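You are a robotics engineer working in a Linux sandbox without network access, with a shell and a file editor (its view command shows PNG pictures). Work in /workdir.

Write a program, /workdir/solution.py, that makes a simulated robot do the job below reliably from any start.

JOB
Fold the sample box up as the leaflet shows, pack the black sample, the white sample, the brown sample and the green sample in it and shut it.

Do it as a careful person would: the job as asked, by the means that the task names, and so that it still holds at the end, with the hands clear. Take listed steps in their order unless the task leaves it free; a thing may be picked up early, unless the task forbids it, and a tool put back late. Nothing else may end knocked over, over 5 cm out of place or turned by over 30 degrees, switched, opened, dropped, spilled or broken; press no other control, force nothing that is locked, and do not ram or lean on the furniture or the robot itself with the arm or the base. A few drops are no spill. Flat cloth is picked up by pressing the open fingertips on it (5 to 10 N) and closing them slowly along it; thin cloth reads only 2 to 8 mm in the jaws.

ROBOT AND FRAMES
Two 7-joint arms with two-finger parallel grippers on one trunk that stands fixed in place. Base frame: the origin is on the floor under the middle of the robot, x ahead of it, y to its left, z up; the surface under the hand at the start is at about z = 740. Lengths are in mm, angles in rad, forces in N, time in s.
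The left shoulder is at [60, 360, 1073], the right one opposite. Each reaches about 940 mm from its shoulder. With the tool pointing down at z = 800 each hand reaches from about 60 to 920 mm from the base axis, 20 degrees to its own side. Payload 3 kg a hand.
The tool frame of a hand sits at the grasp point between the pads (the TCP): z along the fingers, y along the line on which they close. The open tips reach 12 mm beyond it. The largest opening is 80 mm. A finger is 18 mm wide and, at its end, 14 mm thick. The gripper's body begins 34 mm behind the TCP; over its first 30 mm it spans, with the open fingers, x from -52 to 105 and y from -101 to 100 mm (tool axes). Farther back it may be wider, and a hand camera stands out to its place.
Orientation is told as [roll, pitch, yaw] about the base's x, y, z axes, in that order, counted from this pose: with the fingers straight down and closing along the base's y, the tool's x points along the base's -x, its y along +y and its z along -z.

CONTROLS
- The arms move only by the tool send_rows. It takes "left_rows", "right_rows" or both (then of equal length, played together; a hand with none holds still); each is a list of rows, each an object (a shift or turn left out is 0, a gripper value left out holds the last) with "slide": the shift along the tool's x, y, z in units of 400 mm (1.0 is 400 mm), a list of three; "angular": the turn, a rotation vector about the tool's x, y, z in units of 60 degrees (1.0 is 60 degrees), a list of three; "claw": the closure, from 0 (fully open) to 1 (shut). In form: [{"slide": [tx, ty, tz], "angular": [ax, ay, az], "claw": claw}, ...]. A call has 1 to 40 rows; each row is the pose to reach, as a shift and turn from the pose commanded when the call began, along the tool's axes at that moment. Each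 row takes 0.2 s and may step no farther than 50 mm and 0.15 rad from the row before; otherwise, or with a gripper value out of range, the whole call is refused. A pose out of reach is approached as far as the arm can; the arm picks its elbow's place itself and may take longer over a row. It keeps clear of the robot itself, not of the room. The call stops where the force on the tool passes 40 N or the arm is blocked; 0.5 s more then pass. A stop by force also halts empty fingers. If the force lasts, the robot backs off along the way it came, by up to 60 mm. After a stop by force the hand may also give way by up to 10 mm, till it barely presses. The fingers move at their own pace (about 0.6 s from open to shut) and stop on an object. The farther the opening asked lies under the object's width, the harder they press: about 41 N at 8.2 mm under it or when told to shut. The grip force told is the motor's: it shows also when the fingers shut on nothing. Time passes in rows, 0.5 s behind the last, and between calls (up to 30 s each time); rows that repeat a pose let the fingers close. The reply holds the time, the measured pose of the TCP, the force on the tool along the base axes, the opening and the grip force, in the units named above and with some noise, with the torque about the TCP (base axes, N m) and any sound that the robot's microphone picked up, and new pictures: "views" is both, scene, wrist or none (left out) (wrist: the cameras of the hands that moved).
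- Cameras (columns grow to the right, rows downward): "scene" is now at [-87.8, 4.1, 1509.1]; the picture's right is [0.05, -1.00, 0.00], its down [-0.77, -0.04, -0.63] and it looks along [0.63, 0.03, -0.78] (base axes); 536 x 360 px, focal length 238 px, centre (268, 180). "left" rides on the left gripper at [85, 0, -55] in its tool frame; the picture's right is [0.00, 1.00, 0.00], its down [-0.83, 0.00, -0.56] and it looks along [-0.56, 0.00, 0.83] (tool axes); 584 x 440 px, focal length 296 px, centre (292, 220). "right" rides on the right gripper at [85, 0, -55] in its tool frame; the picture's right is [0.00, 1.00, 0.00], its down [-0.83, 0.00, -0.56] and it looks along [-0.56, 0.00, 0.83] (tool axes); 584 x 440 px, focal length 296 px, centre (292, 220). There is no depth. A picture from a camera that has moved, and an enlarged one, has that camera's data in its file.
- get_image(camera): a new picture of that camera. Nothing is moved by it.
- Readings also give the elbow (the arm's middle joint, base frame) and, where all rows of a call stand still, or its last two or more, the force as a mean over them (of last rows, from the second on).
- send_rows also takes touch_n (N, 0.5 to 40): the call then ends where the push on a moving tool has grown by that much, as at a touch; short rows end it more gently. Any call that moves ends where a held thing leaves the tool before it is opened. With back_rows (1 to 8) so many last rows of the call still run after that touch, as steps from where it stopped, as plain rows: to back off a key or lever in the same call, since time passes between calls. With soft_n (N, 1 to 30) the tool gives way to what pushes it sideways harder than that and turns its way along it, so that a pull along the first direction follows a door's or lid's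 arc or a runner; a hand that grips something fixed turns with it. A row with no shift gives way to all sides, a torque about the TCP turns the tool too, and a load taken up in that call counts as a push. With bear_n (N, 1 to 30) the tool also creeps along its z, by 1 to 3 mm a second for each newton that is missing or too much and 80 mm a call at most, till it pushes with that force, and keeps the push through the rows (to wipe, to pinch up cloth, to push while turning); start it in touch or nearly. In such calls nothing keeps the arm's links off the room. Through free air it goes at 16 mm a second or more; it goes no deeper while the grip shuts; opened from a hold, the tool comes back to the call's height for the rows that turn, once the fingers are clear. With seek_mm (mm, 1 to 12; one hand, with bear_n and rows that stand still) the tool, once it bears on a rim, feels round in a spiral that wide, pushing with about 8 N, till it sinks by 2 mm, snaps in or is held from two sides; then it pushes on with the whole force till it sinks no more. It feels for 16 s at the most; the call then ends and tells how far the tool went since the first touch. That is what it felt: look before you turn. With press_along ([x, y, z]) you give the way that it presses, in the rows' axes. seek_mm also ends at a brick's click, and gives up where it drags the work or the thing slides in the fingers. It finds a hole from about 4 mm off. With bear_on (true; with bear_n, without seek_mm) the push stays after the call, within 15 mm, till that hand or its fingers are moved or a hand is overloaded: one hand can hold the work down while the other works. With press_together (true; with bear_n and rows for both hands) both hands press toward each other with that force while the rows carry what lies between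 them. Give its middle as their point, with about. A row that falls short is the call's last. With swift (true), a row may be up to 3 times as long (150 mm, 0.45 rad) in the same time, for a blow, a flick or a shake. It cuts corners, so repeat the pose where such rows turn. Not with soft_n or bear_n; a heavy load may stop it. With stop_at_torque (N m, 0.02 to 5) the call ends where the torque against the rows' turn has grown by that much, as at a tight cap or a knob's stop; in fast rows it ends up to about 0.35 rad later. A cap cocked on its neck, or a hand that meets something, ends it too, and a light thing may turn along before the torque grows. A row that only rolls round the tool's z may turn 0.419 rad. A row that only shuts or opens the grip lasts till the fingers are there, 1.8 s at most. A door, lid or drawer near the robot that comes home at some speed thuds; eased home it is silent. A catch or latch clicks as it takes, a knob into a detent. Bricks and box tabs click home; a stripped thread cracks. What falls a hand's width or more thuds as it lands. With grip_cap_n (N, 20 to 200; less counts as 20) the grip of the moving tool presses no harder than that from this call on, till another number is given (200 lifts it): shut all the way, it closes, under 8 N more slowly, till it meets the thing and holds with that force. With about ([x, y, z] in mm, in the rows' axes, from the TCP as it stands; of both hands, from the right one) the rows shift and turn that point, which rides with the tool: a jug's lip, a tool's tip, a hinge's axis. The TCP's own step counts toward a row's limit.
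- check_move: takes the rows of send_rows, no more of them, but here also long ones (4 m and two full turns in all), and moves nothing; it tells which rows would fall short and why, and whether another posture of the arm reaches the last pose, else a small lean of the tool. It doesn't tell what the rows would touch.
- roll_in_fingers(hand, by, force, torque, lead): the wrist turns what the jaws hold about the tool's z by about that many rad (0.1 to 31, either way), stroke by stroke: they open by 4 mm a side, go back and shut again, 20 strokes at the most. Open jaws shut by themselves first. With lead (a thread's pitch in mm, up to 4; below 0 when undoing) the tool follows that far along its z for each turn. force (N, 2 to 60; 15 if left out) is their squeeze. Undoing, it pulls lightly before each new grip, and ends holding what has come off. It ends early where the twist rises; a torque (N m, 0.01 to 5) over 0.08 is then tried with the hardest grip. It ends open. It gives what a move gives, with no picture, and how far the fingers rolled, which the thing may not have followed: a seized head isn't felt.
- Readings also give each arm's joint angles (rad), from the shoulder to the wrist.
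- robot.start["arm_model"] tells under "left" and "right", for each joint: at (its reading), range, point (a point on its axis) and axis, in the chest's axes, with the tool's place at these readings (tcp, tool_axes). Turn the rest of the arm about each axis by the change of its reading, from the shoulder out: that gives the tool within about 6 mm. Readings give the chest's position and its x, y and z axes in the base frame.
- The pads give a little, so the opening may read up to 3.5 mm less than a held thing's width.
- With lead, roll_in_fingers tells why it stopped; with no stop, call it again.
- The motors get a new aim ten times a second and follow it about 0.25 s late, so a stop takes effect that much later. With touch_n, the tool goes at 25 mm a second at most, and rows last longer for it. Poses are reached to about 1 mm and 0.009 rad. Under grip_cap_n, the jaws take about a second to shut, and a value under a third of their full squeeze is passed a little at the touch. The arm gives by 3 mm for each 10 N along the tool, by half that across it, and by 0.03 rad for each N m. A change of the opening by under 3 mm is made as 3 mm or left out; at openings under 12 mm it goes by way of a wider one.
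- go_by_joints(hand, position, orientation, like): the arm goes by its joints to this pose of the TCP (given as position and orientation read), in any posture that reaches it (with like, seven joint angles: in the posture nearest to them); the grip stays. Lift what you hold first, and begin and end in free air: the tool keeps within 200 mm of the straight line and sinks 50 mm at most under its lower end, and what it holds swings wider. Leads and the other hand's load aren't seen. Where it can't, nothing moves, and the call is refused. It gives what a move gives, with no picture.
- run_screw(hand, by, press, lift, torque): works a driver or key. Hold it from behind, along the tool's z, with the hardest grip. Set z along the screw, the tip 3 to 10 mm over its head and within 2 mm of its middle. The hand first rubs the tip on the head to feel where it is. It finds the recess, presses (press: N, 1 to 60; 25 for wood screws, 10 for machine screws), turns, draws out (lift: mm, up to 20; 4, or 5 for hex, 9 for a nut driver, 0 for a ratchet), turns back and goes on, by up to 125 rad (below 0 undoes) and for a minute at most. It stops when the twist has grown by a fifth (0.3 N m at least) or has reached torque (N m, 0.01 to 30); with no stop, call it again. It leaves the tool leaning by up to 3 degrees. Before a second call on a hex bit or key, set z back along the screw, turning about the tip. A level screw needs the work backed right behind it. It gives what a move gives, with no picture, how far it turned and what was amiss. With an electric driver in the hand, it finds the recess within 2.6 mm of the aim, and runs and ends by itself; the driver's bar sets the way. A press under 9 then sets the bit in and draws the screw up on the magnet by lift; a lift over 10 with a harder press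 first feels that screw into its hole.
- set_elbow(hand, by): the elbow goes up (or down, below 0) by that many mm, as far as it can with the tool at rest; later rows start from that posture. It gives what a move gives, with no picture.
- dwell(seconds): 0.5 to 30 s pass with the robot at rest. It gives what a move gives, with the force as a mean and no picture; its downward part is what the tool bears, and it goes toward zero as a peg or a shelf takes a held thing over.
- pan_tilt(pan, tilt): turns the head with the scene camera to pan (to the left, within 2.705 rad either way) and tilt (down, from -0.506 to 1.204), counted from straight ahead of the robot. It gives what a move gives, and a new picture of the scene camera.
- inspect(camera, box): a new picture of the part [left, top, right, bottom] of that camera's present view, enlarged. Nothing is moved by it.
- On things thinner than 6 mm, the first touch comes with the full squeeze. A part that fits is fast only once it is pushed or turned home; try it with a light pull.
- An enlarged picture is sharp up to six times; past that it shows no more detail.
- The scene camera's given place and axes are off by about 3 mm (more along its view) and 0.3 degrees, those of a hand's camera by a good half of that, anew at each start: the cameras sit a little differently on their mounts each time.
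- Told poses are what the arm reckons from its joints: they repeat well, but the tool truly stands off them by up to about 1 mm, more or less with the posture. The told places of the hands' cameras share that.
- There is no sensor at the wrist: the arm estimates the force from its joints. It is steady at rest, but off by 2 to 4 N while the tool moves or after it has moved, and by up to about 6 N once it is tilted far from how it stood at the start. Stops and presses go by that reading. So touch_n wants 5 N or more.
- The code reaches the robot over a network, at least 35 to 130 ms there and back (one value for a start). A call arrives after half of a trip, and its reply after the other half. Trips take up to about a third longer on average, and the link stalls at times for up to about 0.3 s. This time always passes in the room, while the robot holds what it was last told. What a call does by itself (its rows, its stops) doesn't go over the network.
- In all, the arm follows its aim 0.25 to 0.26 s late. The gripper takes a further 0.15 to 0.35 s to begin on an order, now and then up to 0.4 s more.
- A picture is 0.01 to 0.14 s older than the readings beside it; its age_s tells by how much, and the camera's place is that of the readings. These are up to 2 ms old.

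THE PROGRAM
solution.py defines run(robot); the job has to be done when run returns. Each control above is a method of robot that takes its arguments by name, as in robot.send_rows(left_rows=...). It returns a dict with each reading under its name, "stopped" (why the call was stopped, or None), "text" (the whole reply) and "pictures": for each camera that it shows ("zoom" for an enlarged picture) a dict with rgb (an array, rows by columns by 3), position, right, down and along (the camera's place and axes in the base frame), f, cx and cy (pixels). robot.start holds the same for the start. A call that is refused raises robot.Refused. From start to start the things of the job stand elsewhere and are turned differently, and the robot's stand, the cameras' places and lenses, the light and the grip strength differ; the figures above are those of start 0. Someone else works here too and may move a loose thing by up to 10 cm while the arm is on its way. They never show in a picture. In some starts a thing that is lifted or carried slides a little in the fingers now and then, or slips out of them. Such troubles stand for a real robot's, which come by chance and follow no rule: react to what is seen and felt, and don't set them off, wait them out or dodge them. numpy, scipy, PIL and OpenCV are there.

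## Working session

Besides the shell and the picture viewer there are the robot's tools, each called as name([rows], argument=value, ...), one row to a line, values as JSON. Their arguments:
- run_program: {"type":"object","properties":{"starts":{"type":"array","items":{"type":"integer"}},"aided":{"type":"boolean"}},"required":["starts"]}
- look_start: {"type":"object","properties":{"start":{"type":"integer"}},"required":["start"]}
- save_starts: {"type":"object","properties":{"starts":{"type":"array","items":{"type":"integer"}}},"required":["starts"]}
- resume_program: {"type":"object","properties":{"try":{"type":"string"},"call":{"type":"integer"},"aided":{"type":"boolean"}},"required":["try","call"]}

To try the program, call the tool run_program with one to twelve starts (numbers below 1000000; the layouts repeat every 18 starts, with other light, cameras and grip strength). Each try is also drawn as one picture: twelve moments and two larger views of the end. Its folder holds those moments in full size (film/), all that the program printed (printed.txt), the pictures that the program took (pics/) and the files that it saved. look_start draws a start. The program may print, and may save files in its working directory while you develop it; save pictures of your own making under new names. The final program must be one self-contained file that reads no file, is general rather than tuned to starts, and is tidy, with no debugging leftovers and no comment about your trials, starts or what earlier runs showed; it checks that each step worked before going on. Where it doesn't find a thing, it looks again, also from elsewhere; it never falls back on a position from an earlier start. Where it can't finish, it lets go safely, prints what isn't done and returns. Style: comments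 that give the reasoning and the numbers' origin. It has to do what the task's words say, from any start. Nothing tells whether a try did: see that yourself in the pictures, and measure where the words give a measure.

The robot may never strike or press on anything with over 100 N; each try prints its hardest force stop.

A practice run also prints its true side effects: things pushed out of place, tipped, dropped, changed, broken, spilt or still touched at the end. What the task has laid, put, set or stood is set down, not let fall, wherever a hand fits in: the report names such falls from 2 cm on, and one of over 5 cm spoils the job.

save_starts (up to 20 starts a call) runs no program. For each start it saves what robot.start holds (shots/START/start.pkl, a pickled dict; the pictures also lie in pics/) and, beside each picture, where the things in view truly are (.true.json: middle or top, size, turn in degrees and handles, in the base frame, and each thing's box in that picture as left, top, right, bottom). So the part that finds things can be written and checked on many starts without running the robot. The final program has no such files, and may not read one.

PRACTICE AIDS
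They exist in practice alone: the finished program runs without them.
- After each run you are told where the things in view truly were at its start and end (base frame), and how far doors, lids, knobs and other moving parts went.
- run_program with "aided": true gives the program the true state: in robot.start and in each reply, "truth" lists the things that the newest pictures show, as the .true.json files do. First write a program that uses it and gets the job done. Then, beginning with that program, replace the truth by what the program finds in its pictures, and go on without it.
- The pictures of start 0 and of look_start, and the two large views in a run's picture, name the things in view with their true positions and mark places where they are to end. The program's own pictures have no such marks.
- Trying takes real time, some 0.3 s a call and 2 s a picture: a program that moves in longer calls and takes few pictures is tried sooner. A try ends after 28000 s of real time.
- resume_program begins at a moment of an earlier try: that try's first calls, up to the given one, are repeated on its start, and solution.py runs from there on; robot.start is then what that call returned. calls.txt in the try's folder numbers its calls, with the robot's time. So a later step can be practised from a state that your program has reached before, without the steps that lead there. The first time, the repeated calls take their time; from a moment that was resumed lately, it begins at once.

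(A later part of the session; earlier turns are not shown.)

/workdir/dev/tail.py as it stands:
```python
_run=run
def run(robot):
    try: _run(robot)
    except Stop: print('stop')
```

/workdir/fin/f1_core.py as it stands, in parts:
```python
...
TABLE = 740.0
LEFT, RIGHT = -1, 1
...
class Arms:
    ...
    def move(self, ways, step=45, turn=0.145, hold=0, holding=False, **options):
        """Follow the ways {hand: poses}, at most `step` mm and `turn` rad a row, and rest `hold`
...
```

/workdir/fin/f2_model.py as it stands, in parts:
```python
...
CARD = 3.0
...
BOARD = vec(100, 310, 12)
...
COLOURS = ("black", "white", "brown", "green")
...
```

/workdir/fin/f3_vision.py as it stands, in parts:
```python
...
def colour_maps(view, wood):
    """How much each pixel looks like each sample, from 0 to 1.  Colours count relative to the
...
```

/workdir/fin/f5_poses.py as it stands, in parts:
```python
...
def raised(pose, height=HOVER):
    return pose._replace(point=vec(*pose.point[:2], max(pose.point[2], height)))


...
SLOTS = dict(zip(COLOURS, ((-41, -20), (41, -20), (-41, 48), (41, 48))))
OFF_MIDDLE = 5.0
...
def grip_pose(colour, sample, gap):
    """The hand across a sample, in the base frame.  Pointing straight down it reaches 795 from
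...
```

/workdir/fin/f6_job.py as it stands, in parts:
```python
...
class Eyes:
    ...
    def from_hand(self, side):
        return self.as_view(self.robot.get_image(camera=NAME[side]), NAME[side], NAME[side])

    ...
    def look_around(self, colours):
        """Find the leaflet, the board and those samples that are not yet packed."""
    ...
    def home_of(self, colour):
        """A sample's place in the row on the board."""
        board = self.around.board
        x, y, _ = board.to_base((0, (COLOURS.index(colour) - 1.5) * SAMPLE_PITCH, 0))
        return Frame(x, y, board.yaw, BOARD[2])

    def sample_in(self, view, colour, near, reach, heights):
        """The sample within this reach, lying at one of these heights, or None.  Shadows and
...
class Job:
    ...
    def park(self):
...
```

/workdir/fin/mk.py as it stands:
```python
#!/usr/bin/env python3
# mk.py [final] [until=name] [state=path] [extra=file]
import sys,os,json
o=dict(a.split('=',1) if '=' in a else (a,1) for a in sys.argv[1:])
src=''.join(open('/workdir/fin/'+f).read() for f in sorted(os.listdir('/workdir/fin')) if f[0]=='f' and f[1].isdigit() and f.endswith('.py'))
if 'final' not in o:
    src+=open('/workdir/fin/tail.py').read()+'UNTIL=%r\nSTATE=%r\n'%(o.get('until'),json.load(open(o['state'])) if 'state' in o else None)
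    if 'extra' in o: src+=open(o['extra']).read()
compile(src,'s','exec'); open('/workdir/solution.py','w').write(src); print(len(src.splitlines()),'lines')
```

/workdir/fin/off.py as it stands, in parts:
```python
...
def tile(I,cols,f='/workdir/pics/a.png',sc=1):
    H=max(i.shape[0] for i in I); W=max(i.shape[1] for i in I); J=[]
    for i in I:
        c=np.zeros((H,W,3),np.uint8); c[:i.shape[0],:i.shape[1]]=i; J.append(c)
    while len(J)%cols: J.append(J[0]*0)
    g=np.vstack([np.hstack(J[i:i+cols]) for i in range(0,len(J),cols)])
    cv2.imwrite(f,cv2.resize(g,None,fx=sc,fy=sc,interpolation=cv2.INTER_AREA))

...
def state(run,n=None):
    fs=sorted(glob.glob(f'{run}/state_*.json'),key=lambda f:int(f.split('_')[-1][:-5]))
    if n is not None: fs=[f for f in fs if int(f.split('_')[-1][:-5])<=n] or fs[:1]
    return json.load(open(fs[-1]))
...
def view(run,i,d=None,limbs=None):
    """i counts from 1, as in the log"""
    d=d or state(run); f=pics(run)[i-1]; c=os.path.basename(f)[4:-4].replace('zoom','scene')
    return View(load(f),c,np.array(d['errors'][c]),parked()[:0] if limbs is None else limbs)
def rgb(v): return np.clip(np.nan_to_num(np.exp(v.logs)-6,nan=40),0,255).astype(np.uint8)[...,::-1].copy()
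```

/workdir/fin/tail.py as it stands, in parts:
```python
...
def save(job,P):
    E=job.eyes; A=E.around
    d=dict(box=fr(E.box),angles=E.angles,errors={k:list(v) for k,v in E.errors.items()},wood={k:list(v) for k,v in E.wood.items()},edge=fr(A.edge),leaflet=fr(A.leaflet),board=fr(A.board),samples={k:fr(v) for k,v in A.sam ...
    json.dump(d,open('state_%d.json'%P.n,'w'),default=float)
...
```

run_program(starts=[36,37,48,51,52,53,46,45,40,38], aided=true)

```text
start 36: the program ran to its end; ended at 56 s after 32 calls; force stops 0; side effects: none; picture: runs/077_start36/film.png
truly, at the start (base frame, mm): sample box middle [507.0, 115.0, 741.0], turned 32.0 degrees; sample middle [674.0, -132.0, 762.0], turned 96.0 degrees; sample box inside top [506.0, 116.0, 743.0], turned 32.0 degrees; sample middle [596.0, -136.0, 762.0], turned 89.0 degrees; sample middle [518.0, -140.0, 762.0], turned 91.0 degrees; sample middle [440.0, -144.0, 762.0], turned 98.0 degrees; sample box right back ear middle [557.0, 267.0, 741.0], turned to 0.0 degrees (shut 90.0, open 0.0); sample box right side middle [611.0, 180.0, 741.0], turned to 0.0 degrees (shut 90.0, open 0.0); sample board middle [557.0, -138.0, 746.0], turned 93.0 degrees; sample box right lid wing middle [495.0, 348.0, 741.0], turned to 0.0 degrees (shut 90.0, open 0.0); box leaflet middle [832.0, 432.0, 873.0], turned -99.0 degrees; sample box back wall middle [452.0, 202.0, 741.0], turned to -0.0 degrees (shut 90.0, open 0.0); sample box right front ear middle [667.0, 90.0, 741.0], turned to -0.0 degrees (shut 90.0, open 0.0); sample box lid middle [400.0, 286.0, 741.0], turned to -0.0 degrees (shut 90.0, open 0.0); sample box left front ear middle [458.0, -40.0, 741.0], turned to 0.0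 degrees (shut 90.0, open 0.0); sample box front wall middle [561.0, 27.0, 741.0], turned to -0.0 degrees (shut 90.0, open 0.0)
truly, at the end (base frame, mm): sample box middle [507.0, 115.0, 741.0], turned 32.0 degrees; sample middle [674.0, -132.0, 762.0], turned 96.0 degrees; sample box inside top [506.0, 116.0, 743.0], turned 32.0 degrees; sample middle [596.0, -136.0, 762.0], turned 89.0 degrees; sample middle [518.0, -140.0, 762.0], turned 91.0 degrees; sample middle [440.0, -144.0, 762.0], turned 98.0 degrees; sample box lid flap middle [351.0, 365.0, 741.0], turned to 0.0 degrees (shut 90.0, open 0.0); sample box right lid wing middle [495.0, 348.0, 741.0], turned to 0.0 degrees (shut 90.0, open 0.0); sample box lid middle [400.0, 286.0, 741.0], turned to -0.0 degrees (shut 90.0, open 0.0); sample box right back ear middle [557.0, 267.0, 741.0], turned to 0.0 degrees (shut 90.0, open 0.0); sample box left lid wing middle [302.0, 228.0, 741.0], turned to 0.0 degrees (shut 90.0, open 0.0); sample box back wall middle [452.0, 202.0, 741.0], turned to -0.0 degrees (shut 90.0, open 0.0)
truly, parts that move: sample box right back ear turns from 90 (shut) to 0 (open) degrees: 0 at the start, 0 to 0 on the way, 0 at the end; sample box right side turns from 90 (shut) to 0 (open) degrees: 0 at the start, 0 to 0 on the way, 0 at the end; sample box right lid wing turns from 90 (shut) to 0 (open) degrees: 0 at the start, 0 to 0 on the way, 0 at the end; sample box back wall turns from 90 (shut) to 0 (open) degrees: -0 at the start, -0 to -0 on the way, -0 at the end; sample box right front ear turns from 90 (shut) to 0 (open) degrees: -0 at the start, -0 to -0 on the way, -0 at the end; sample box lid turns from 90 (shut) to 0 (open) degrees: -0 at the start, -0 to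 -0 on the way, -0 at the end; sample box left front ear turns from 90 (shut) to 0 (open) degrees: 0 at the start, 0 to 0 on the way, 0 at the end; sample box front wall turns from 90 (shut) to 0 (open) degrees: -0 at the start, -0 to -0 on the way, -0 at the end

start 37: the program ran to its end; ended at 57 s after 32 calls; force stops 0; side effects: none; picture: runs/077_start37/film.png
truly, at the start (base frame, mm): sample box middle [475.0, 21.0, 741.0], turned -78.0 degrees; sample middle [615.0, -318.0, 762.0], turned 73.0 degrees; sample box inside top [477.0, 21.0, 743.0], turned -78.0 degrees; sample middle [541.0, -292.0, 762.0], turned 66.0 degrees; sample middle [468.0, -265.0, 762.0], turned 68.0 degrees; sample middle [395.0, -239.0, 762.0], turned 75.0 degrees; sample box back wall middle [576.0, 43.0, 741.0], turned to -0.0 degrees (shut 90.0, open 0.0); sample board middle [505.0, -279.0, 746.0], turned 70.0 degrees; sample box left back ear middle [550.0, 163.0, 741.0], turned to 0.0 degrees (shut 90.0, open 0.0); sample box left side middle [449.0, 142.0, 741.0], turned to 0.0 degrees (shut 90.0, open 0.0); sample box right back ear middle [601.0, -78.0, 741.0], turned to 0.0 degrees (shut 90.0, open 0.0); sample box right side middle [501.0, -99.0, 741.0], turned to 0.0 degrees (shut 90.0, open 0.0); sample box lid middle [672.0, 63.0, 741.0], turned to 0.0 degrees (shut 90.0, open 0.0); sample box front wall middle [374.0, 0.0, 741.0], turned to -0.0 degrees (shut 90.0, open 0.0); sample box wall top middle [350.0, -6.0, 741.0], turned to -0.0 degrees (shut 90.0, open 0.0); sample box left lid wing middle [651.0, 174.0, 741.0], turned to 0.0 degrees (shut 90.0, open 0.0)
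truly, at the end (base frame, mm): sample box middle [475.0, 21.0, 741.0], turned -78.0 degrees; sample middle [615.0, -318.0, 762.0], turned 73.0 degrees; sample box inside top [477.0, 21.0, 743.0], turned -78.0 degrees; sample middle [541.0, -292.0, 762.0], turned 66.0 degrees; sample middle [468.0, -265.0, 762.0], turned 68.0 degrees; sample middle [395.0, -239.0, 762.0], turned 75.0 degrees; sample board middle [505.0, -279.0, 746.0], turned 70.0 degrees; box leaflet middle [765.0, 418.0, 873.0], turned -90.0 degrees
truly, parts that move: sample box back wall turns from 90 (shut) to 0 (open) degrees: -0 at the start, -0 to -0 on the way, -0 at the end; sample box left back ear turns from 90 (shut) to 0 (open) degrees: 0 at the start, 0 to 0 on the way, 0 at the end; sample box left side turns from 90 (shut) to 0 (open) degrees: 0 at the start, 0 to 0 on the way, 0 at the end; sample box right back ear turns from 90 (shut) to 0 (open) degrees: 0 at the start, 0 to 0 on the way, 0 at the end; sample box right side turns from 90 (shut) to 0 (open) degrees: 0 at the start, 0 to 0 on the way, 0 at the end; sample box lid turns from 90 (shut) to 0 (open) degrees: 0 at the start, 0 to 0 on the way, 0 at the end; sample box front wall turns from 90 (shut) to 0 (open) degrees: -0 at the start, -0 to -0 on the way, -0 at the end; sample box wall top turns from 90 (shut) to 0 (open) degrees: -0 at the start, -0 to -0 on the way, -0 at the end

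start 48: the program ran to its end; ended at 53 s after 31 calls; force stops 0; side effects: none; picture: runs/077_start48/film.png
truly, at the start (base frame, mm): sample box middle [401.0, -12.0, 741.0], turned -84.0 degrees; sample middle [394.0, -269.0, 762.0], turned -78.0 degrees; sample box inside top [403.0, -11.0, 743.0], turned -84.0 degrees; sample middle [471.0, -257.0, 762.0], turned -85.0 degrees; sample middle [548.0, -245.0, 762.0], turned -83.0 degrees; sample middle [625.0, -233.0, 762.0], turned -76.0 degrees; sample box back wall middle [504.0, -1.0, 741.0], turned to -0.0 degrees (shut 90.0, open 0.0); sample box left back ear middle [491.0, 121.0, 741.0], turned to 0.0 degrees (shut 90.0, open 0.0); sample box left side middle [389.0, 111.0, 741.0], turned to 0.0 degrees (shut 90.0, open 0.0); sample box lid middle [601.0, 8.0, 741.0], turned to 0.0 degrees (shut 90.0, open 0.0); sample box left lid wing middle [593.0, 121.0, 741.0], turned to 0.0 degrees (shut 90.0, open 0.0); sample box right back ear middle [515.0, -124.0, 741.0], turned to 0.0 degrees (shut 90.0, open 0.0); sample box right side middle [413.0, -134.0, 741.0], turned to 0.0 degrees (shut 90.0, open 0.0); sample box right lid wing middle [615.0, -104.0, 741.0], turned to 0.0 degrees (shut 90.0, open 0.0); sample box front wall middle [298.0, -22.0, 741.0], turned to -0.0 degrees (shut 90.0, open 0.0); sample board middle [510.0, -251.0, 746.0], turned -81.0 degrees
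truly, at the end (base frame, mm): sample box middle [401.0, -12.0, 741.0], turned -84.0 degrees; sample middle [394.0, -269.0, 762.0], turned -78.0 degrees; sample box inside top [403.0, -11.0, 743.0], turned -84.0 degrees; sample middle [471.0, -257.0, 762.0], turned -85.0 degrees; sample middle [548.0, -245.0, 762.0], turned -83.0 degrees; sample middle [625.0, -233.0, 762.0], turned -76.0 degrees; sample board middle [510.0, -251.0, 746.0], turned -81.0 degrees; box leaflet middle [750.0, 383.0, 873.0], turned -95.0 degrees; drop cloth middle [779.0, -539.0, 765.0], its own corners [[858.0, -636.0, 747.0], [811.0, -542.0, 741.0], [860.0, -462.0, 780.0], [696.0, -536.0, 743.0]], 16% lying open
truly, parts that move: sample box back wall turns from 90 (shut) to 0 (open) degrees: -0 at the start, -0 to -0 on the way, -0 at the end; sample box left back ear turns from 90 (shut) to 0 (open) degrees: 0 at the start, 0 to 0 on the way, 0 at the end; sample box left side turns from 90 (shut) to 0 (open) degrees: 0 at the start, 0 to 0 on the way, 0 at the end; sample box lid turns from 90 (shut) to 0 (open) degrees: 0 at the start, 0 to 0 on the way, 0 at the end; sample box left lid wing turns from 90 (shut) to 0 (open) degrees: 0 at the start, 0 to 0 on the way, 0 at the end; sample box right back ear turns from 90 (shut) to 0 (open) degrees: 0 at the start, 0 to 0 on the way, 0 at the end; sample box right side turns from 90 (shut) to 0 (open) degrees: 0 at the start, 0 to 0 on the way, 0 at the end; sample box right lid wing turns from 90 (shut) to 0 (open) degrees: 0 at the start, 0 to 0 on the way, 0 at the end

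start 51: the program ran to its end; ended at 58 s after 32 calls; force stops 0; side effects: none; picture: runs/077_start51/film.png
truly, at the start (base frame, mm): sample box middle [459.0, 91.0, 741.0], turned -112.0 degrees; sample middle [587.0, -217.0, 762.0], turned 87.0 degrees; sample box inside top [460.0, 90.0, 743.0], turned -112.0 degrees; sample middle [510.0, -209.0, 762.0], turned 80.0 degrees; sample middle [432.0, -200.0, 762.0], turned 82.0 degrees; sample middle [354.0, -192.0, 762.0], turned 89.0 degrees; sample box left back ear middle [599.0, 168.0, 741.0], turned to 0.0 degrees (shut 90.0, open 0.0); sample box left lid wing middle [690.0, 121.0, 741.0], turned to 0.0 degrees (shut 90.0, open 0.0); sample box back wall middle [555.0, 53.0, 741.0], turned to -0.0 degrees (shut 90.0, open 0.0); sample box lid middle [646.0, 17.0, 741.0], turned to 0.0 degrees (shut 90.0, open 0.0); sample box left side middle [504.0, 205.0, 741.0], turned to 0.0 degrees (shut 90.0, open 0.0); sample box lid flap middle [733.0, -17.0, 741.0], turned to 0.0 degrees (shut 90.0, open 0.0); sample box right back ear middle [509.0, -61.0, 741.0], turned to 0.0 degrees (shut 90.0, open 0.0); sample box right lid wing middle [607.0, -89.0, 741.0], turned to 0.0 degrees (shut 90.0, open 0.0); sample box left front ear middle [406.0, 244.0, 741.0], turned to -0.0 degrees (shut 90.0, open 0.0); sample board middle [471.0, -205.0, 746.0], turned 84.0 degrees
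truly, at the end (base frame, mm): sample box middle [459.0, 91.0, 741.0], turned -112.0 degrees; sample middle [587.0, -217.0, 762.0], turned 87.0 degrees; sample box inside top [460.0, 90.0, 743.0], turned -112.0 degrees; sample middle [510.0, -209.0, 762.0], turned 80.0 degrees; sample middle [432.0, -200.0, 762.0], turned 82.0 degrees; sample middle [354.0, -192.0, 762.0], turned 89.0 degrees; sample box left front ear middle [406.0, 244.0, 741.0], turned to -0.0 degrees (shut 90.0, open 0.0); box leaflet middle [752.0, 468.0, 873.0], turned -74.0 degrees; sample board middle [471.0, -205.0, 746.0], turned 84.0 degrees; sample box left side middle [504.0, 205.0, 741.0], turned to 0.0 degrees (shut 90.0, open 0.0)
truly, parts that move: sample box left back ear turns from 90 (shut) to 0 (open) degrees: 0 at the start, 0 to 0 on the way, 0 at the end; sample box left lid wing turns from 90 (shut) to 0 (open) degrees: 0 at the start, 0 to 0 on the way, 0 at the end; sample box back wall turns from 90 (shut) to 0 (open) degrees: -0 at the start, -0 to -0 on the way, -0 at the end; sample box lid turns from 90 (shut) to 0 (open) degrees: 0 at the start, 0 to 0 on the way, 0 at the end; sample box left side turns from 90 (shut) to 0 (open) degrees: 0 at the start, 0 to 0 on the way, 0 at the end; sample box lid flap turns from 90 (shut) to 0 (open) degrees: 0 at the start, 0 to 0 on the way, 0 at the end; sample box right back ear turns from 90 (shut) to 0 (open) degrees: 0 at the start, 0 to 0 on the way, 0 at the end; sample box right lid wing turns from 90 (shut) to 0 (open) degrees: 0 at the start, 0 to 0 on the way, 0 at the end

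start 52: the program ran to its end; ended at 57 s after 31 calls; force stops 0; side effects: none; picture: runs/077_start52/film.png
truly, at the start (base frame, mm): sample box middle [426.0, 20.0, 741.0], turned -92.0 degrees; sample middle [435.0, -222.0, 762.0], turned -98.0 degrees; sample box inside top [428.0, 20.0, 743.0], turned -92.0 degrees; sample middle [512.0, -236.0, 762.0], turned -105.0 degrees; sample middle [589.0, -250.0, 762.0], turned -103.0 degrees; sample middle [665.0, -265.0, 762.0], turned -96.0 degrees; sample box back wall middle [529.0, 17.0, 741.0], turned to -0.0 degrees (shut 90.0, open 0.0); sample box left back ear middle [533.0, 140.0, 741.0], turned to 0.0 degrees (shut 90.0, open 0.0); sample box left side middle [430.0, 143.0, 741.0], turned to 0.0 degrees (shut 90.0, open 0.0); sample box lid middle [627.0, 14.0, 741.0], turned to 0.0 degrees (shut 90.0, open 0.0); sample box right back ear middle [525.0, -106.0, 741.0], turned to 0.0 degrees (shut 90.0, open 0.0); sample box right side middle [422.0, -103.0, 741.0], turned to 0.0 degrees (shut 90.0, open 0.0); sample box front wall middle [323.0, 23.0, 741.0], turned to -0.0 degrees (shut 90.0, open 0.0); sample box left lid wing middle [634.0, 127.0, 741.0], turned to 0.0 degrees (shut 90.0, open 0.0); sample box wall top middle [298.0, 24.0, 741.0], turned to -0.0 degrees (shut 90.0, open 0.0); sample box left front ear middle [325.0, 146.0, 741.0], turned to -0.0 degrees (shut 90.0, open 0.0)
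truly, at the end (base frame, mm): sample box middle [426.0, 20.0, 741.0], turned -92.0 degrees; sample middle [435.0, -222.0, 762.0], turned -98.0 degrees; sample box inside top [428.0, 20.0, 743.0], turned -92.0 degrees; sample middle [512.0, -236.0, 762.0], turned -105.0 degrees; sample middle [589.0, -250.0, 762.0], turned -103.0 degrees; sample middle [665.0, -265.0, 762.0], turned -96.0 degrees; box leaflet middle [742.0, 409.0, 873.0], turned -82.0 degrees; sample board middle [550.0, -243.0, 746.0], turned -101.0 degrees; drop cloth middle [778.0, -540.0, 765.0], its own corners [[858.0, -637.0, 747.0], [811.0, -543.0, 741.0], [860.0, -462.0, 780.0], [696.0, -536.0, 743.0]], 16% lying open
truly, parts that move: sample box back wall turns from 90 (shut) to 0 (open) degrees: -0 at the start, -0 to -0 on the way, -0 at the end; sample box left back ear turns from 90 (shut) to 0 (open) degrees: 0 at the start, 0 to 0 on the way, 0 at the end; sample box left side turns from 90 (shut) to 0 (open) degrees: 0 at the start, 0 to 0 on the way, 0 at the end; sample box lid turns from 90 (shut) to 0 (open) degrees: 0 at the start, 0 to 0 on the way, 0 at the end; sample box right back ear turns from 90 (shut) to 0 (open) degrees: 0 at the start, 0 to 0 on the way, 0 at the end; sample box right side turns from 90 (shut) to 0 (open) degrees: 0 at the start, 0 to 0 on the way, 0 at the end; sample box front wall turns from 90 (shut) to 0 (open) degrees: -0 at the start, -0 to -0 on the way, -0 at the end; sample box left lid wing turns from 90 (shut) to 0 (open) degrees: 0 at the start, 0 to 0 on the way, 0 at the end

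start 53: the program ran to its end; ended at 59 s after 32 calls; force stops 0; side effects: none; picture: runs/077_start53/film.png
truly, at the start (base frame, mm): sample box middle [443.0, 110.0, 741.0], turned -98.0 degrees; sample middle [751.0, -164.0, 762.0], turned 78.0 degrees; sample box inside top [445.0, 109.0, 743.0], turned -98.0 degrees; sample middle [676.0, -145.0, 762.0], turned 71.0 degrees; sample middle [600.0, -125.0, 762.0], turned 73.0 degrees; sample middle [525.0, -105.0, 762.0], turned 80.0 degrees; sample board middle [638.0, -135.0, 746.0], turned 75.0 degrees; sample box left lid wing middle [662.0, 192.0, 741.0], turned to 0.0 degrees (shut 90.0, open 0.0); sample box left back ear middle [563.0, 216.0, 741.0], turned to 0.0 degrees (shut 90.0, open 0.0); drop cloth middle [829.0, -439.0, 765.0], its own corners [[908.0, -536.0, 747.0], [861.0, -442.0, 741.0], [910.0, -362.0, 780.0], [746.0, -436.0, 743.0]], 16% lying open; sample box lid middle [642.0, 80.0, 741.0], turned to 0.0 degrees (shut 90.0, open 0.0); sample box back wall middle [545.0, 94.0, 741.0], turned to -0.0 degrees (shut 90.0, open 0.0); sample box left side middle [461.0, 231.0, 741.0], turned to 0.0 degrees (shut 90.0, open 0.0); sample box lid flap middle [735.0, 66.0, 741.0], turned to 0.0 degrees (shut 90.0, open 0.0); box leaflet middle [723.0, 500.0, 873.0], turned -87.0 degrees; sample box right lid wing middle [628.0, -33.0, 741.0], turned to 0.0 degrees (shut 90.0, open 0.0)
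truly, at the end (base frame, mm): sample box middle [443.0, 110.0, 741.0], turned -98.0 degrees; sample middle [751.0, -164.0, 762.0], turned 78.0 degrees; sample box inside top [445.0, 109.0, 743.0], turned -98.0 degrees; sample middle [676.0, -145.0, 762.0], turned 71.0 degrees; sample middle [600.0, -125.0, 762.0], turned 73.0 degrees; sample middle [525.0, -105.0, 762.0], turned 80.0 degrees; box leaflet middle [723.0, 500.0, 873.0], turned -87.0 degrees; sample box left front ear middle [357.0, 247.0, 741.0], turned to 0.0 degrees (shut 90.0, open 0.0); sample box left side middle [461.0, 231.0, 741.0], turned to 0.0 degrees (shut 90.0, open 0.0); sample box left back ear middle [563.0, 216.0, 741.0], turned to 0.0 degrees (shut 90.0, open 0.0)
truly, parts that move: sample box left lid wing turns from 90 (shut) to 0 (open) degrees: 0 at the start, 0 to 0 on the way, 0 at the end; sample box left back ear turns from 90 (shut) to 0 (open) degrees: 0 at the start, 0 to 0 on the way, 0 at the end; sample box lid turns from 90 (shut) to 0 (open) degrees: 0 at the start, 0 to 0 on the way, 0 at the end; sample box back wall turns from 90 (shut) to 0 (open) degrees: -0 at the start, -0 to -0 on the way, -0 at the end; sample box left side turns from 90 (shut) to 0 (open) degrees: 0 at the start, 0 to 0 on the way, 0 at the end; sample box lid flap turns from 90 (shut) to 0 (open) degrees: 0 at the start, 0 to 0 on the way, 0 at the end; sample box right lid wing turns from 90 (shut) to 0 (open) degrees: 0 at the start, 0 to 0 on the way, 0 at the end; sample box left front ear turns from 90 (shut) to 0 (open) degrees: 0 at the start, 0 to 0 on the way, 0 at the end

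start 46: the program ran to its end; ended at 58 s after 31 calls; force stops 0; side effects: none; picture: runs/077_start46/film.png
truly, at the start (base frame, mm): sample box middle [567.0, 161.0, 741.0], turned -87.0 degrees; sample middle [600.0, -70.0, 762.0], turned -96.0 degrees; sample box inside top [569.0, 161.0, 743.0], turned -87.0 degrees; sample middle [678.0, -82.0, 762.0], turned -103.0 degrees; sample middle [755.0, -94.0, 762.0], turned -101.0 degrees; sample middle [832.0, -106.0, 762.0], turned -94.0 degrees; sample box left side middle [561.0, 284.0, 741.0], turned to 0.0 degrees (shut 90.0, open 0.0); sample box left back ear middle [664.0, 288.0, 741.0], turned to 0.0 degrees (shut 90.0, open 0.0); sample box back wall middle [670.0, 166.0, 741.0], turned to -0.0 degrees (shut 90.0, open 0.0); sample box left lid wing middle [766.0, 284.0, 741.0], turned to 0.0 degrees (shut 90.0, open 0.0); sample box left front ear middle [456.0, 279.0, 741.0], turned to -0.0 degrees (shut 90.0, open 0.0); sample box lid middle [768.0, 170.0, 741.0], turned to 0.0 degrees (shut 90.0, open 0.0); sample box front wall middle [464.0, 156.0, 741.0], turned to -0.0 degrees (shut 90.0, open 0.0); sample box wall top middle [439.0, 155.0, 741.0], turned to -0.0 degrees (shut 90.0, open 0.0); sample box right side middle [573.0, 38.0, 741.0], turned to 0.0 degrees (shut 90.0, open 0.0); sample box right back ear middle [676.0, 43.0, 741.0], turned to 0.0 degrees (shut 90.0, open 0.0)
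truly, at the end (base frame, mm): sample box middle [567.0, 161.0, 741.0], turned -87.0 degrees; sample middle [600.0, -70.0, 762.0], turned -96.0 degrees; sample box inside top [569.0, 161.0, 743.0], turned -87.0 degrees; sample middle [678.0, -82.0, 762.0], turned -103.0 degrees; sample middle [755.0, -94.0, 762.0], turned -101.0 degrees; sample middle [832.0, -106.0, 762.0], turned -94.0 degrees; sample box left front ear middle [456.0, 279.0, 741.0], turned to -0.0 degrees (shut 90.0, open 0.0); sample box left side middle [561.0, 284.0, 741.0], turned to 0.0 degrees (shut 90.0, open 0.0); box leaflet middle [801.0, 545.0, 873.0], turned -78.0 degrees; sample box left back ear middle [664.0, 288.0, 741.0], turned to 0.0 degrees (shut 90.0, open 0.0); sample box inner wall middle [415.0, 154.0, 741.0], turned to 0.0 degrees (shut 90.0, open 0.0); sample box wall top middle [439.0, 155.0, 741.0], turned to -0.0 degrees (shut 90.0, open 0.0); sample box front wall middle [464.0, 156.0, 741.0], turned to -0.0 degrees (shut 90.0, open 0.0)
truly, parts that move: sample box left side turns from 90 (shut) to 0 (open) degrees: 0 at the start, 0 to 0 on the way, 0 at the end; sample box left back ear turns from 90 (shut) to 0 (open) degrees: 0 at the start, 0 to 0 on the way, 0 at the end; sample box back wall turns from 90 (shut) to 0 (open) degrees: -0 at the start, -0 to -0 on the way, -0 at the end; sample box left lid wing turns from 90 (shut) to 0 (open) degrees: 0 at the start, 0 to 0 on the way, 0 at the end; sample box left front ear turns from 90 (shut) to 0 (open) degrees: -0 at the start, -0 to -0 on the way, -0 at the end; sample box lid turns from 90 (shut) to 0 (open) degrees: 0 at the start, 0 to 0 on the way, 0 at the end; sample box front wall turns from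 90 (shut) to 0 (open) degrees: -0 at the start, -0 to -0 on the way, -0 at the end; sample box wall top turns from 90 (shut) to 0 (open) degrees: -0 at the start, -0 to -0 on the way, -0 at the end

start 45: the program ran to its end; ended at 59 s after 31 calls; force stops 0; side effects: none; picture: runs/077_start45/film.png
truly, at the start (base frame, mm): sample box middle [543.0, 128.0, 741.0], turned -74.0 degrees; sample middle [562.0, -82.0, 762.0], turned -112.0 degrees; sample box inside top [545.0, 129.0, 743.0], turned -74.0 degrees; sample middle [633.0, -116.0, 762.0], turned -119.0 degrees; sample middle [703.0, -150.0, 762.0], turned -117.0 degrees; sample middle [774.0, -183.0, 762.0], turned -110.0 degrees; sample box left side middle [510.0, 247.0, 741.0], turned to 0.0 degrees (shut 90.0, open 0.0); sample box left front ear middle [409.0, 218.0, 741.0], turned to -0.0 degrees (shut 90.0, open 0.0); sample board middle [668.0, -133.0, 746.0], turned -115.0 degrees; sample box front wall middle [444.0, 100.0, 741.0], turned to -0.0 degrees (shut 90.0, open 0.0); sample box wall top middle [420.0, 94.0, 741.0], turned to -0.0 degrees (shut 90.0, open 0.0); sample box inner wall middle [397.0, 87.0, 741.0], turned to 0.0 degrees (shut 90.0, open 0.0); sample box left back ear middle [609.0, 275.0, 741.0], turned to 0.0 degrees (shut 90.0, open 0.0); sample box back wall middle [643.0, 157.0, 741.0], turned to -0.0 degrees (shut 90.0, open 0.0); sample box right side middle [577.0, 10.0, 741.0], turned to 0.0 degrees (shut 90.0, open 0.0); sample box right front ear middle [476.0, -19.0, 741.0], turned to -0.0 degrees (shut 90.0, open 0.0)
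truly, at the end (base frame, mm): sample box middle [543.0, 128.0, 741.0], turned -74.0 degrees; sample middle [562.0, -82.0, 762.0], turned -112.0 degrees; sample box inside top [545.0, 129.0, 743.0], turned -74.0 degrees; sample middle [633.0, -116.0, 762.0], turned -119.0 degrees; sample middle [703.0, -150.0, 762.0], turned -117.0 degrees; sample middle [774.0, -183.0, 762.0], turned -110.0 degrees; box leaflet middle [749.0, 542.0, 873.0], turned -101.0 degrees; sample box left side middle [510.0, 247.0, 741.0], turned to 0.0 degrees (shut 90.0, open 0.0); sample box left front ear middle [409.0, 218.0, 741.0], turned to -0.0 degrees (shut 90.0, open 0.0); sample box left back ear middle [609.0, 275.0, 741.0], turned to 0.0 degrees (shut 90.0, open 0.0); sample box left lid wing middle [709.0, 293.0, 741.0], turned to 0.0 degrees (shut 90.0, open 0.0)
truly, parts that move: sample box left side turns from 90 (shut) to 0 (open) degrees: 0 at the start, 0 to 0 on the way, 0 at the end; sample box left front ear turns from 90 (shut) to 0 (open) degrees: -0 at the start, -0 to -0 on the way, -0 at the end; sample box front wall turns from 90 (shut) to 0 (open) degrees: -0 at the start, -0 to -0 on the way, -0 at the end; sample box wall top turns from 90 (shut) to 0 (open) degrees: -0 at the start, -0 to -0 on the way, -0 at the end; sample box inner wall turns from 90 (shut) to 0 (open) degrees: 0 at the start, 0 to 0 on the way, 0 at the end; sample box left back ear turns from 90 (shut) to 0 (open) degrees: 0 at the start, 0 to 0 on the way, 0 at the end; sample box back wall turns from 90 (shut) to 0 (open) degrees: -0 at the start, -0 to -0 on the way, -0 at the end; sample box right side turns from 90 (shut) to 0 (open) degrees: 0 at the start, 0 to 0 on the way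, 0 at the end

start 40: the program ran to its end; ended at 58 s after 32 calls; force stops 0; side effects: none; picture: runs/077_start40/film.png
truly, at the start (base frame, mm): sample box middle [528.0, 37.0, 741.0], turned -85.0 degrees; sample middle [778.0, -335.0, 762.0], turned 60.0 degrees; sample box inside top [530.0, 37.0, 743.0], turned -85.0 degrees; sample middle [712.0, -292.0, 762.0], turned 53.0 degrees; sample middle [647.0, -250.0, 762.0], turned 55.0 degrees; sample middle [581.0, -207.0, 762.0], turned 62.0 degrees; sample box front wall middle [425.0, 27.0, 741.0], turned to -0.0 degrees (shut 90.0, open 0.0); sample box left side middle [516.0, 159.0, 741.0], turned to 0.0 degrees (shut 90.0, open 0.0); sample box wall top middle [401.0, 24.0, 741.0], turned to -0.0 degrees (shut 90.0, open 0.0); sample box left front ear middle [412.0, 149.0, 741.0], turned to -0.0 degrees (shut 90.0, open 0.0); sample box inner wall middle [376.0, 22.0, 741.0], turned to 0.0 degrees (shut 90.0, open 0.0); sample box back wall middle [631.0, 46.0, 741.0], turned to -0.0 degrees (shut 90.0, open 0.0); sample box left back ear middle [619.0, 169.0, 741.0], turned to 0.0 degrees (shut 90.0, open 0.0); sample box right side middle [540.0, -86.0, 741.0], turned to 0.0 degrees (shut 90.0, open 0.0); sample box right front ear middle [435.0, -96.0, 741.0], turned to -0.0 degrees (shut 90.0, open 0.0); sample board middle [679.0, -271.0, 746.0], turned 57.0 degrees
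truly, at the end (base frame, mm): sample box middle [528.0, 37.0, 741.0], turned -85.0 degrees; sample middle [778.0, -335.0, 762.0], turned 60.0 degrees; sample box inside top [530.0, 37.0, 743.0], turned -85.0 degrees; sample middle [712.0, -292.0, 762.0], turned 53.0 degrees; sample middle [647.0, -250.0, 762.0], turned 55.0 degrees; sample middle [581.0, -207.0, 762.0], turned 62.0 degrees; box leaflet middle [726.0, 421.0, 873.0], turned -86.0 degrees; sample board middle [679.0, -271.0, 746.0], turned 57.0 degrees
truly, parts that move: sample box front wall turns from 90 (shut) to 0 (open) degrees: -0 at the start, -0 to -0 on the way, -0 at the end; sample box left side turns from 90 (shut) to 0 (open) degrees: 0 at the start, 0 to 0 on the way, 0 at the end; sample box wall top turns from 90 (shut) to 0 (open) degrees: -0 at the start, -0 to -0 on the way, -0 at the end; sample box left front ear turns from 90 (shut) to 0 (open) degrees: -0 at the start, -0 to -0 on the way, -0 at the end; sample box inner wall turns from 90 (shut) to 0 (open) degrees: 0 at the start, 0 to 0 on the way, 0 at the end; sample box back wall turns from 90 (shut) to 0 (open) degrees: -0 at the start, -0 to -0 on the way, -0 at the end; sample box left back ear turns from 90 (shut) to 0 (open) degrees: 0 at the start, 0 to 0 on the way, 0 at the end; sample box right side turns from 90 (shut) to 0 (open) degrees: 0 at the start, 0 to 0 on the way, 0 at the end

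start 38: the program ran to its end; ended at 59 s after 32 calls; force stops 0; side effects: none; picture: runs/077_start38/film.png
truly, at the start (base frame, mm): sample box middle [479.0, 181.0, 741.0], turned -101.0 degrees; sample middle [340.0, -150.0, 762.0], turned -81.0 degrees; sample box inside top [481.0, 181.0, 743.0], turned -101.0 degrees; sample middle [417.0, -143.0, 762.0], turned -89.0 degrees; sample middle [495.0, -135.0, 762.0], turned -87.0 degrees; sample middle [572.0, -128.0, 762.0], turned -79.0 degrees; sample board middle [456.0, -139.0, 746.0], turned -84.0 degrees; sample box right back ear middle [556.0, 41.0, 741.0], turned to 0.0 degrees (shut 90.0, open 0.0); sample box back wall middle [581.0, 161.0, 741.0], turned to -0.0 degrees (shut 90.0, open 0.0); sample box left side middle [503.0, 302.0, 741.0], turned to 0.0 degrees (shut 90.0, open 0.0); sample box right side middle [455.0, 61.0, 741.0], turned to 0.0 degrees (shut 90.0, open 0.0); sample box left back ear middle [604.0, 282.0, 741.0], turned to 0.0 degrees (shut 90.0, open 0.0); sample box front wall middle [378.0, 202.0, 741.0], turned to -0.0 degrees (shut 90.0, open 0.0); sample box wall top middle [354.0, 206.0, 741.0], turned to -0.0 degrees (shut 90.0, open 0.0); sample box left front ear middle [400.0, 323.0, 741.0], turned to -0.0 degrees (shut 90.0, open 0.0); sample box right lid wing middle [657.0, 30.0, 741.0], turned to 0.0 degrees (shut 90.0, open 0.0)
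truly, at the end (base frame, mm): sample box middle [479.0, 181.0, 741.0], turned -101.0 degrees; sample middle [340.0, -150.0, 762.0], turned -81.0 degrees; sample box inside top [481.0, 181.0, 743.0], turned -101.0 degrees; sample middle [417.0, -143.0, 762.0], turned -89.0 degrees; sample middle [495.0, -135.0, 762.0], turned -87.0 degrees; sample middle [572.0, -128.0, 762.0], turned -79.0 degrees; sample box left front ear middle [400.0, 323.0, 741.0], turned to -0.0 degrees (shut 90.0, open 0.0); sample box left side middle [503.0, 302.0, 741.0], turned to 0.0 degrees (shut 90.0, open 0.0); box leaflet middle [756.0, 551.0, 873.0], turned -109.0 degrees; sample box left back ear middle [604.0, 282.0, 741.0], turned to 0.0 degrees (shut 90.0, open 0.0); sample box inner wall middle [330.0, 211.0, 741.0], turned to 0.0 degrees (shut 90.0, open 0.0); sample box wall top middle [354.0, 206.0, 741.0], turned to -0.0 degrees (shut 90.0, open 0.0); sample box front wall middle [378.0, 202.0, 741.0], turned to -0.0 degrees (shut 90.0, open 0.0); drop cloth middle [778.0, -390.0, 765.0], its own corners [[858.0, -487.0, 747.0], [811.0, -393.0, 741.0], [860.0, -312.0, 780.0], [696.0, -386.0, 743.0]], 16% lying open
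truly, parts that move: sample box right back ear turns from 90 (shut) to 0 (open) degrees: 0 at the start, 0 to 0 on the way, 0 at the end; sample box back wall turns from 90 (shut) to 0 (open) degrees: -0 at the start, -0 to -0 on the way, -0 at the end; sample box left side turns from 90 (shut) to 0 (open) degrees: 0 at the start, 0 to 0 on the way, 0 at the end; sample box right side turns from 90 (shut) to 0 (open) degrees: 0 at the start, 0 to 0 on the way, 0 at the end; sample box left back ear turns from 90 (shut) to 0 (open) degrees: 0 at the start, 0 to 0 on the way, 0 at the end; sample box front wall turns from 90 (shut) to 0 (open) degrees: -0 at the start, -0 to -0 on the way, -0 at the end; sample box wall top turns from 90 (shut) to 0 (open) degrees: -0 at the start, -0 to -0 on the way, -0 at the end; sample box left front ear turns from 90 (shut) to 0 (open) degrees: -0 at the start, -0 to -0 on the way, -0 at the end
```

```bash
cd /workdir/fin; for d in /workdir/runs/077_start*; do echo "== ${d: -2}" $(grep -m1 AROUND $d/log.txt | sed 's/.*) (\([0-9,]*\)) cpu/head err (\1) cpu/'); grep -E "SAMPLE|Trace|Error|PRINT" $d/log.txt | sed -E 's/ SAMPLE #[0-9]+ //; s/ \([-0-9,]+\) err/ e/g; s/ z12//g; s/reach 70//' | cut -c1-120; done
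```

```text
== 36 head err (8,6,6,5) cpu 0.9
p12 black right  h12 0.91 e(1.0,0.2,1.0) h3 0.68 e(3.7,-0.6,-1.0)
p13 white right  h12 0.99 e(-0.9,-0.9,0.0) h3 0.68 e(6.2,-1.4,-1.0)
p14 brown right  h12 0.77 e(0.0,1.1,-1.0) h3 0.63 e(3.6,-1.7,-2.0)
p15 green right  h12 0.86 e(-0.7,-1.2,-1.0) h3 0.68 e(-2.7,1.0,1.0)
== 37 head err (9,8,7,6) cpu 0.9
p12 black right  h12 0.37 e(8.0,6.9,-15.0) h3 0.44 e(5.5,2.9,-2.0)
p13 white right  h12 1.00 e(-0.7,0.8,1.0) h3 0.66 e(-7.5,1.9,4.0)
p14 brown right  h12 0.58 e(9.1,0.7,0.0) h3 0.52 e(5.5,2.2,1.0)
p15 green right  h12 0.82 e(-0.1,0.4,2.0) h3 0.68 e(-3.2,0.2,-1.0)
== 38 head err (4,2,1,2) cpu 1.0
p12 black right  h12 0.75 e(3.8,-3.5,-2.0) h3 0.59 e(-2.9,-2.6,-2.0)
p13 white right  h12 0.99 e(-1.7,-0.4,1.0) h3 0.68 e(-3.6,0.6,0.0)
p14 brown right  h12 0.86 e(4.0,-0.6,0.0) h3 0.64 e(2.7,-0.3,-2.0)
p15 green right  h12 0.84 e(-2.8,-1.2,-1.0) h3 0.68 e(3.3,0.3,-1.0)
== 40 head err (11,8,8,6) cpu 1.0
p12 black right  h12 0.88 e(0.5,-2.0,-1.0) h3 0.72 e(-4.8,-1.5,-2.0)
p13 white right  h12 0.99 e(0.3,-1.0,1.0) h3 0.67 e(-5.3,-1.0,1.0)
p14 brown right  h12 0.82 e(0.6,-1.2,-1.0) h3 0.65 e(-5.9,1.5,-2.0)
p15 green right  h12 0.59 e(7.5,-0.1,0.0) h3 0.45 e(0.7,-0.8,2.0)
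== 45 head err (7,9,9,11) cpu 1.1
p12 black right  h12 0.32 e(-0.6,20.6,-87.0) h3 0.36 e(7.4,9.1,-90.0)
p13 white right  h12 1.00 e(0.8,0.5,0.0) h3 0.59 e(-4.4,0.8,-2.0)
p14 brown right  h12 0.56 e(0.1,0.8,-2.0) h3 0.34 e(-5.9,6.4,-8.0)
p15 green right  h12 0.49 e(5.1,-0.1,4.0) h3 0.49 e(0.2,1.7,7.0)
== 46 head err (3,2,3,3) cpu 0.9
p6 brown scene reach 21 h12 0.57 e(3.5,0.3,2.0)
p6 green scene reach 21 h12 0.62 e(-3.1,0.8,-1.0)
p12 black right  h12 0.73 e(1.4,-0.0,-2.0) h3 0.57 e(-5.1,-4.0,-2.0)
p13 white right  h12 0.99 e(1.0,-0.6,2.0) h3 0.73 e(-3.6,-1.0,1.0)
p14 brown right  h12 0.68 e(2.0,-1.3,3.0) h3 0.48 e(4.5,2.0,-1.0)
p15 green right  h12 0.68 e(1.8,-1.0,2.0) h3 0.56 e(1.3,-0.4,6.0)
== 48 head err (4,8,9,10) cpu 0.9
p6 black scene reach 21 h12 0.57 e(0.9,-3.8,1.0)
p12 black right  h12 0.74 e(-3.1,1.3,-2.0) h3 0.58 e(-5.2,-3.5,-5.0)
p13 white right  h12 0.98 e(-1.5,-0.9,0.0) h3 0.60 e(2.1,-0.6,2.0)
p14 brown right  h12 0.87 e(-2.7,-0.2,1.0) h3 0.56 e(3.0,-0.2,-2.0)
p15 green right  h12 0.82 e(-2.7,-0.9,0.0) h3 0.68 e(6.2,0.8,-1.0)
== 51 head err (4,3,3,2) cpu 0.9
p12 black right  h12 0.69 e(0.3,-5.0,2.0) h3 0.63 e(-8.4,-0.4,0.0)
p13 white right  h12 0.99 e(-0.4,-1.3,1.0) h3 0.70 e(-7.4,-0.3,1.0)
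p14 brown right  h12 0.82 e(0.8,-1.0,0.0) h3 0.61 e(4.3,0.2,-1.0)
p15 green right  h12 0.90 e(-0.8,0.3,-1.0) h3 0.69 e(2.8,0.5,-1.0)
== 52 head err (8,10,11,12) cpu 0.8
p12 black right  h12 0.49 e(-10.5,9.1,12.0) h3 0.59 e(-6.5,-3.6,-1.0)
p13 white right  h12 1.00 e(2.1,1.0,2.0) h3 0.68 e(-2.7,2.4,2.0)
p14 brown right  h12 0.44 e(11.9,22.6,89.0) h3 0.43 e(-0.8,1.3,4.0)
p15 green right  h12 0.53 e(7.0,1.0,3.0) h3 0.50 e(-0.4,2.2,5.0)
== 53 head err (8,7,7,7) cpu 0.8
p12 black right  h12 0.49 e(5.1,-7.8,15.0) h3 0.45 e(0.5,-7.2,12.0)
p13 white right  h12 1.00 e(6.3,0.0,2.0) h3 0.70 e(-0.3,0.1,3.0)
p14 brown right  h12 0.61 e(5.4,0.4,0.0) h3 0.47 e(1.1,-0.2,-1.0)
p15 green right  h12 0.87 e(-6.1,-0.4,2.0) h3 0.68 e(-2.5,-0.1,-2.0)
```

```bash
cd /workdir/fin; cat > t11.py <<'E'
from off import *
I=[]
for s,p,c in ((37,12,'black'),(45,12,'black'),(45,15,'green'),(52,12,'black'),(52,14,'brown'),(53,12,'black')):
    R='/workdir/runs/077_start%d'%s; d=state(R); v=view(R,p,d); wood={k:np.array(x) for k,x in d['wood'].items()}
    print(s,{k:np.round(np.exp(x)) for k,x in wood.items()})
    im=rgb(v); m=np.nan_to_num(colour_maps(v,wood)[c]); 
    I+= [im, np.dstack([(m*255).astype(np.uint8)]*3)]
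tile(I,4,sc=0.6)
E
python3 t11.py
```

```text
37 {'scene': array([160., 146., 109.]), 'right': array([160., 142., 108.])}
45 {'scene': array([143., 132.,  99.]), 'right': array([142., 137., 111.])}
45 {'scene': array([143., 132.,  99.]), 'right': array([142., 137., 111.])}
52 {'scene': array([164., 153., 110.]), 'right': array([164., 146., 110.])}
52 {'scene': array([164., 153., 110.]), 'right': array([164., 146., 110.])}
53 {'scene': array([143., 134., 101.]), 'right': array([143., 133., 104.])}
```

View /workdir/pics/a.png

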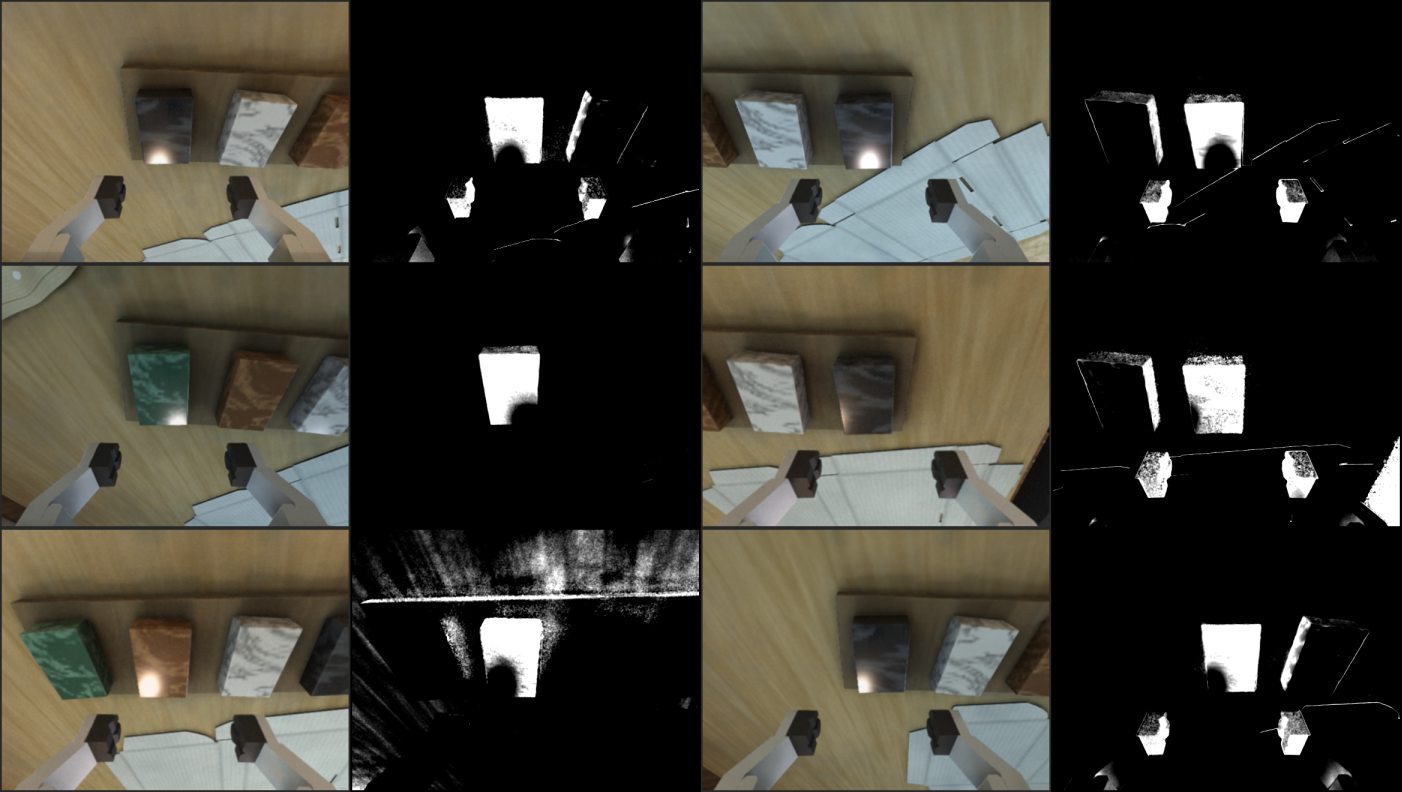

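```bash
cd /workdir/fin; cat > xs/hover.py <<'E'
def CUSTOM(job,P):
    A=job.arms; E=job.eyes; E.look_around(COLOURS); save(job,P)
    for c in COLOURS:
        s=E.around.samples.get(c) or E.home_of(c)
        g=raised(grip_pose(c,s,62),TABLE+100)
        p=g.point-(35-OFF_MIDDLE*np.sign(SLOTS[c][0]))*g.axes[:,0]
        A.move({RIGHT:[g._replace(point=p)]},hold=1)
        r=E.sample_in(E.from_hand(RIGHT),c,s.origin,70,[BOARD[2],CARD])
        json.dump(P.samples,open('truth_%d.json'%P.np,'w'))
    job.park()
E
./mk.py extra=xs/hover.py
```

```text
2026 lines
```

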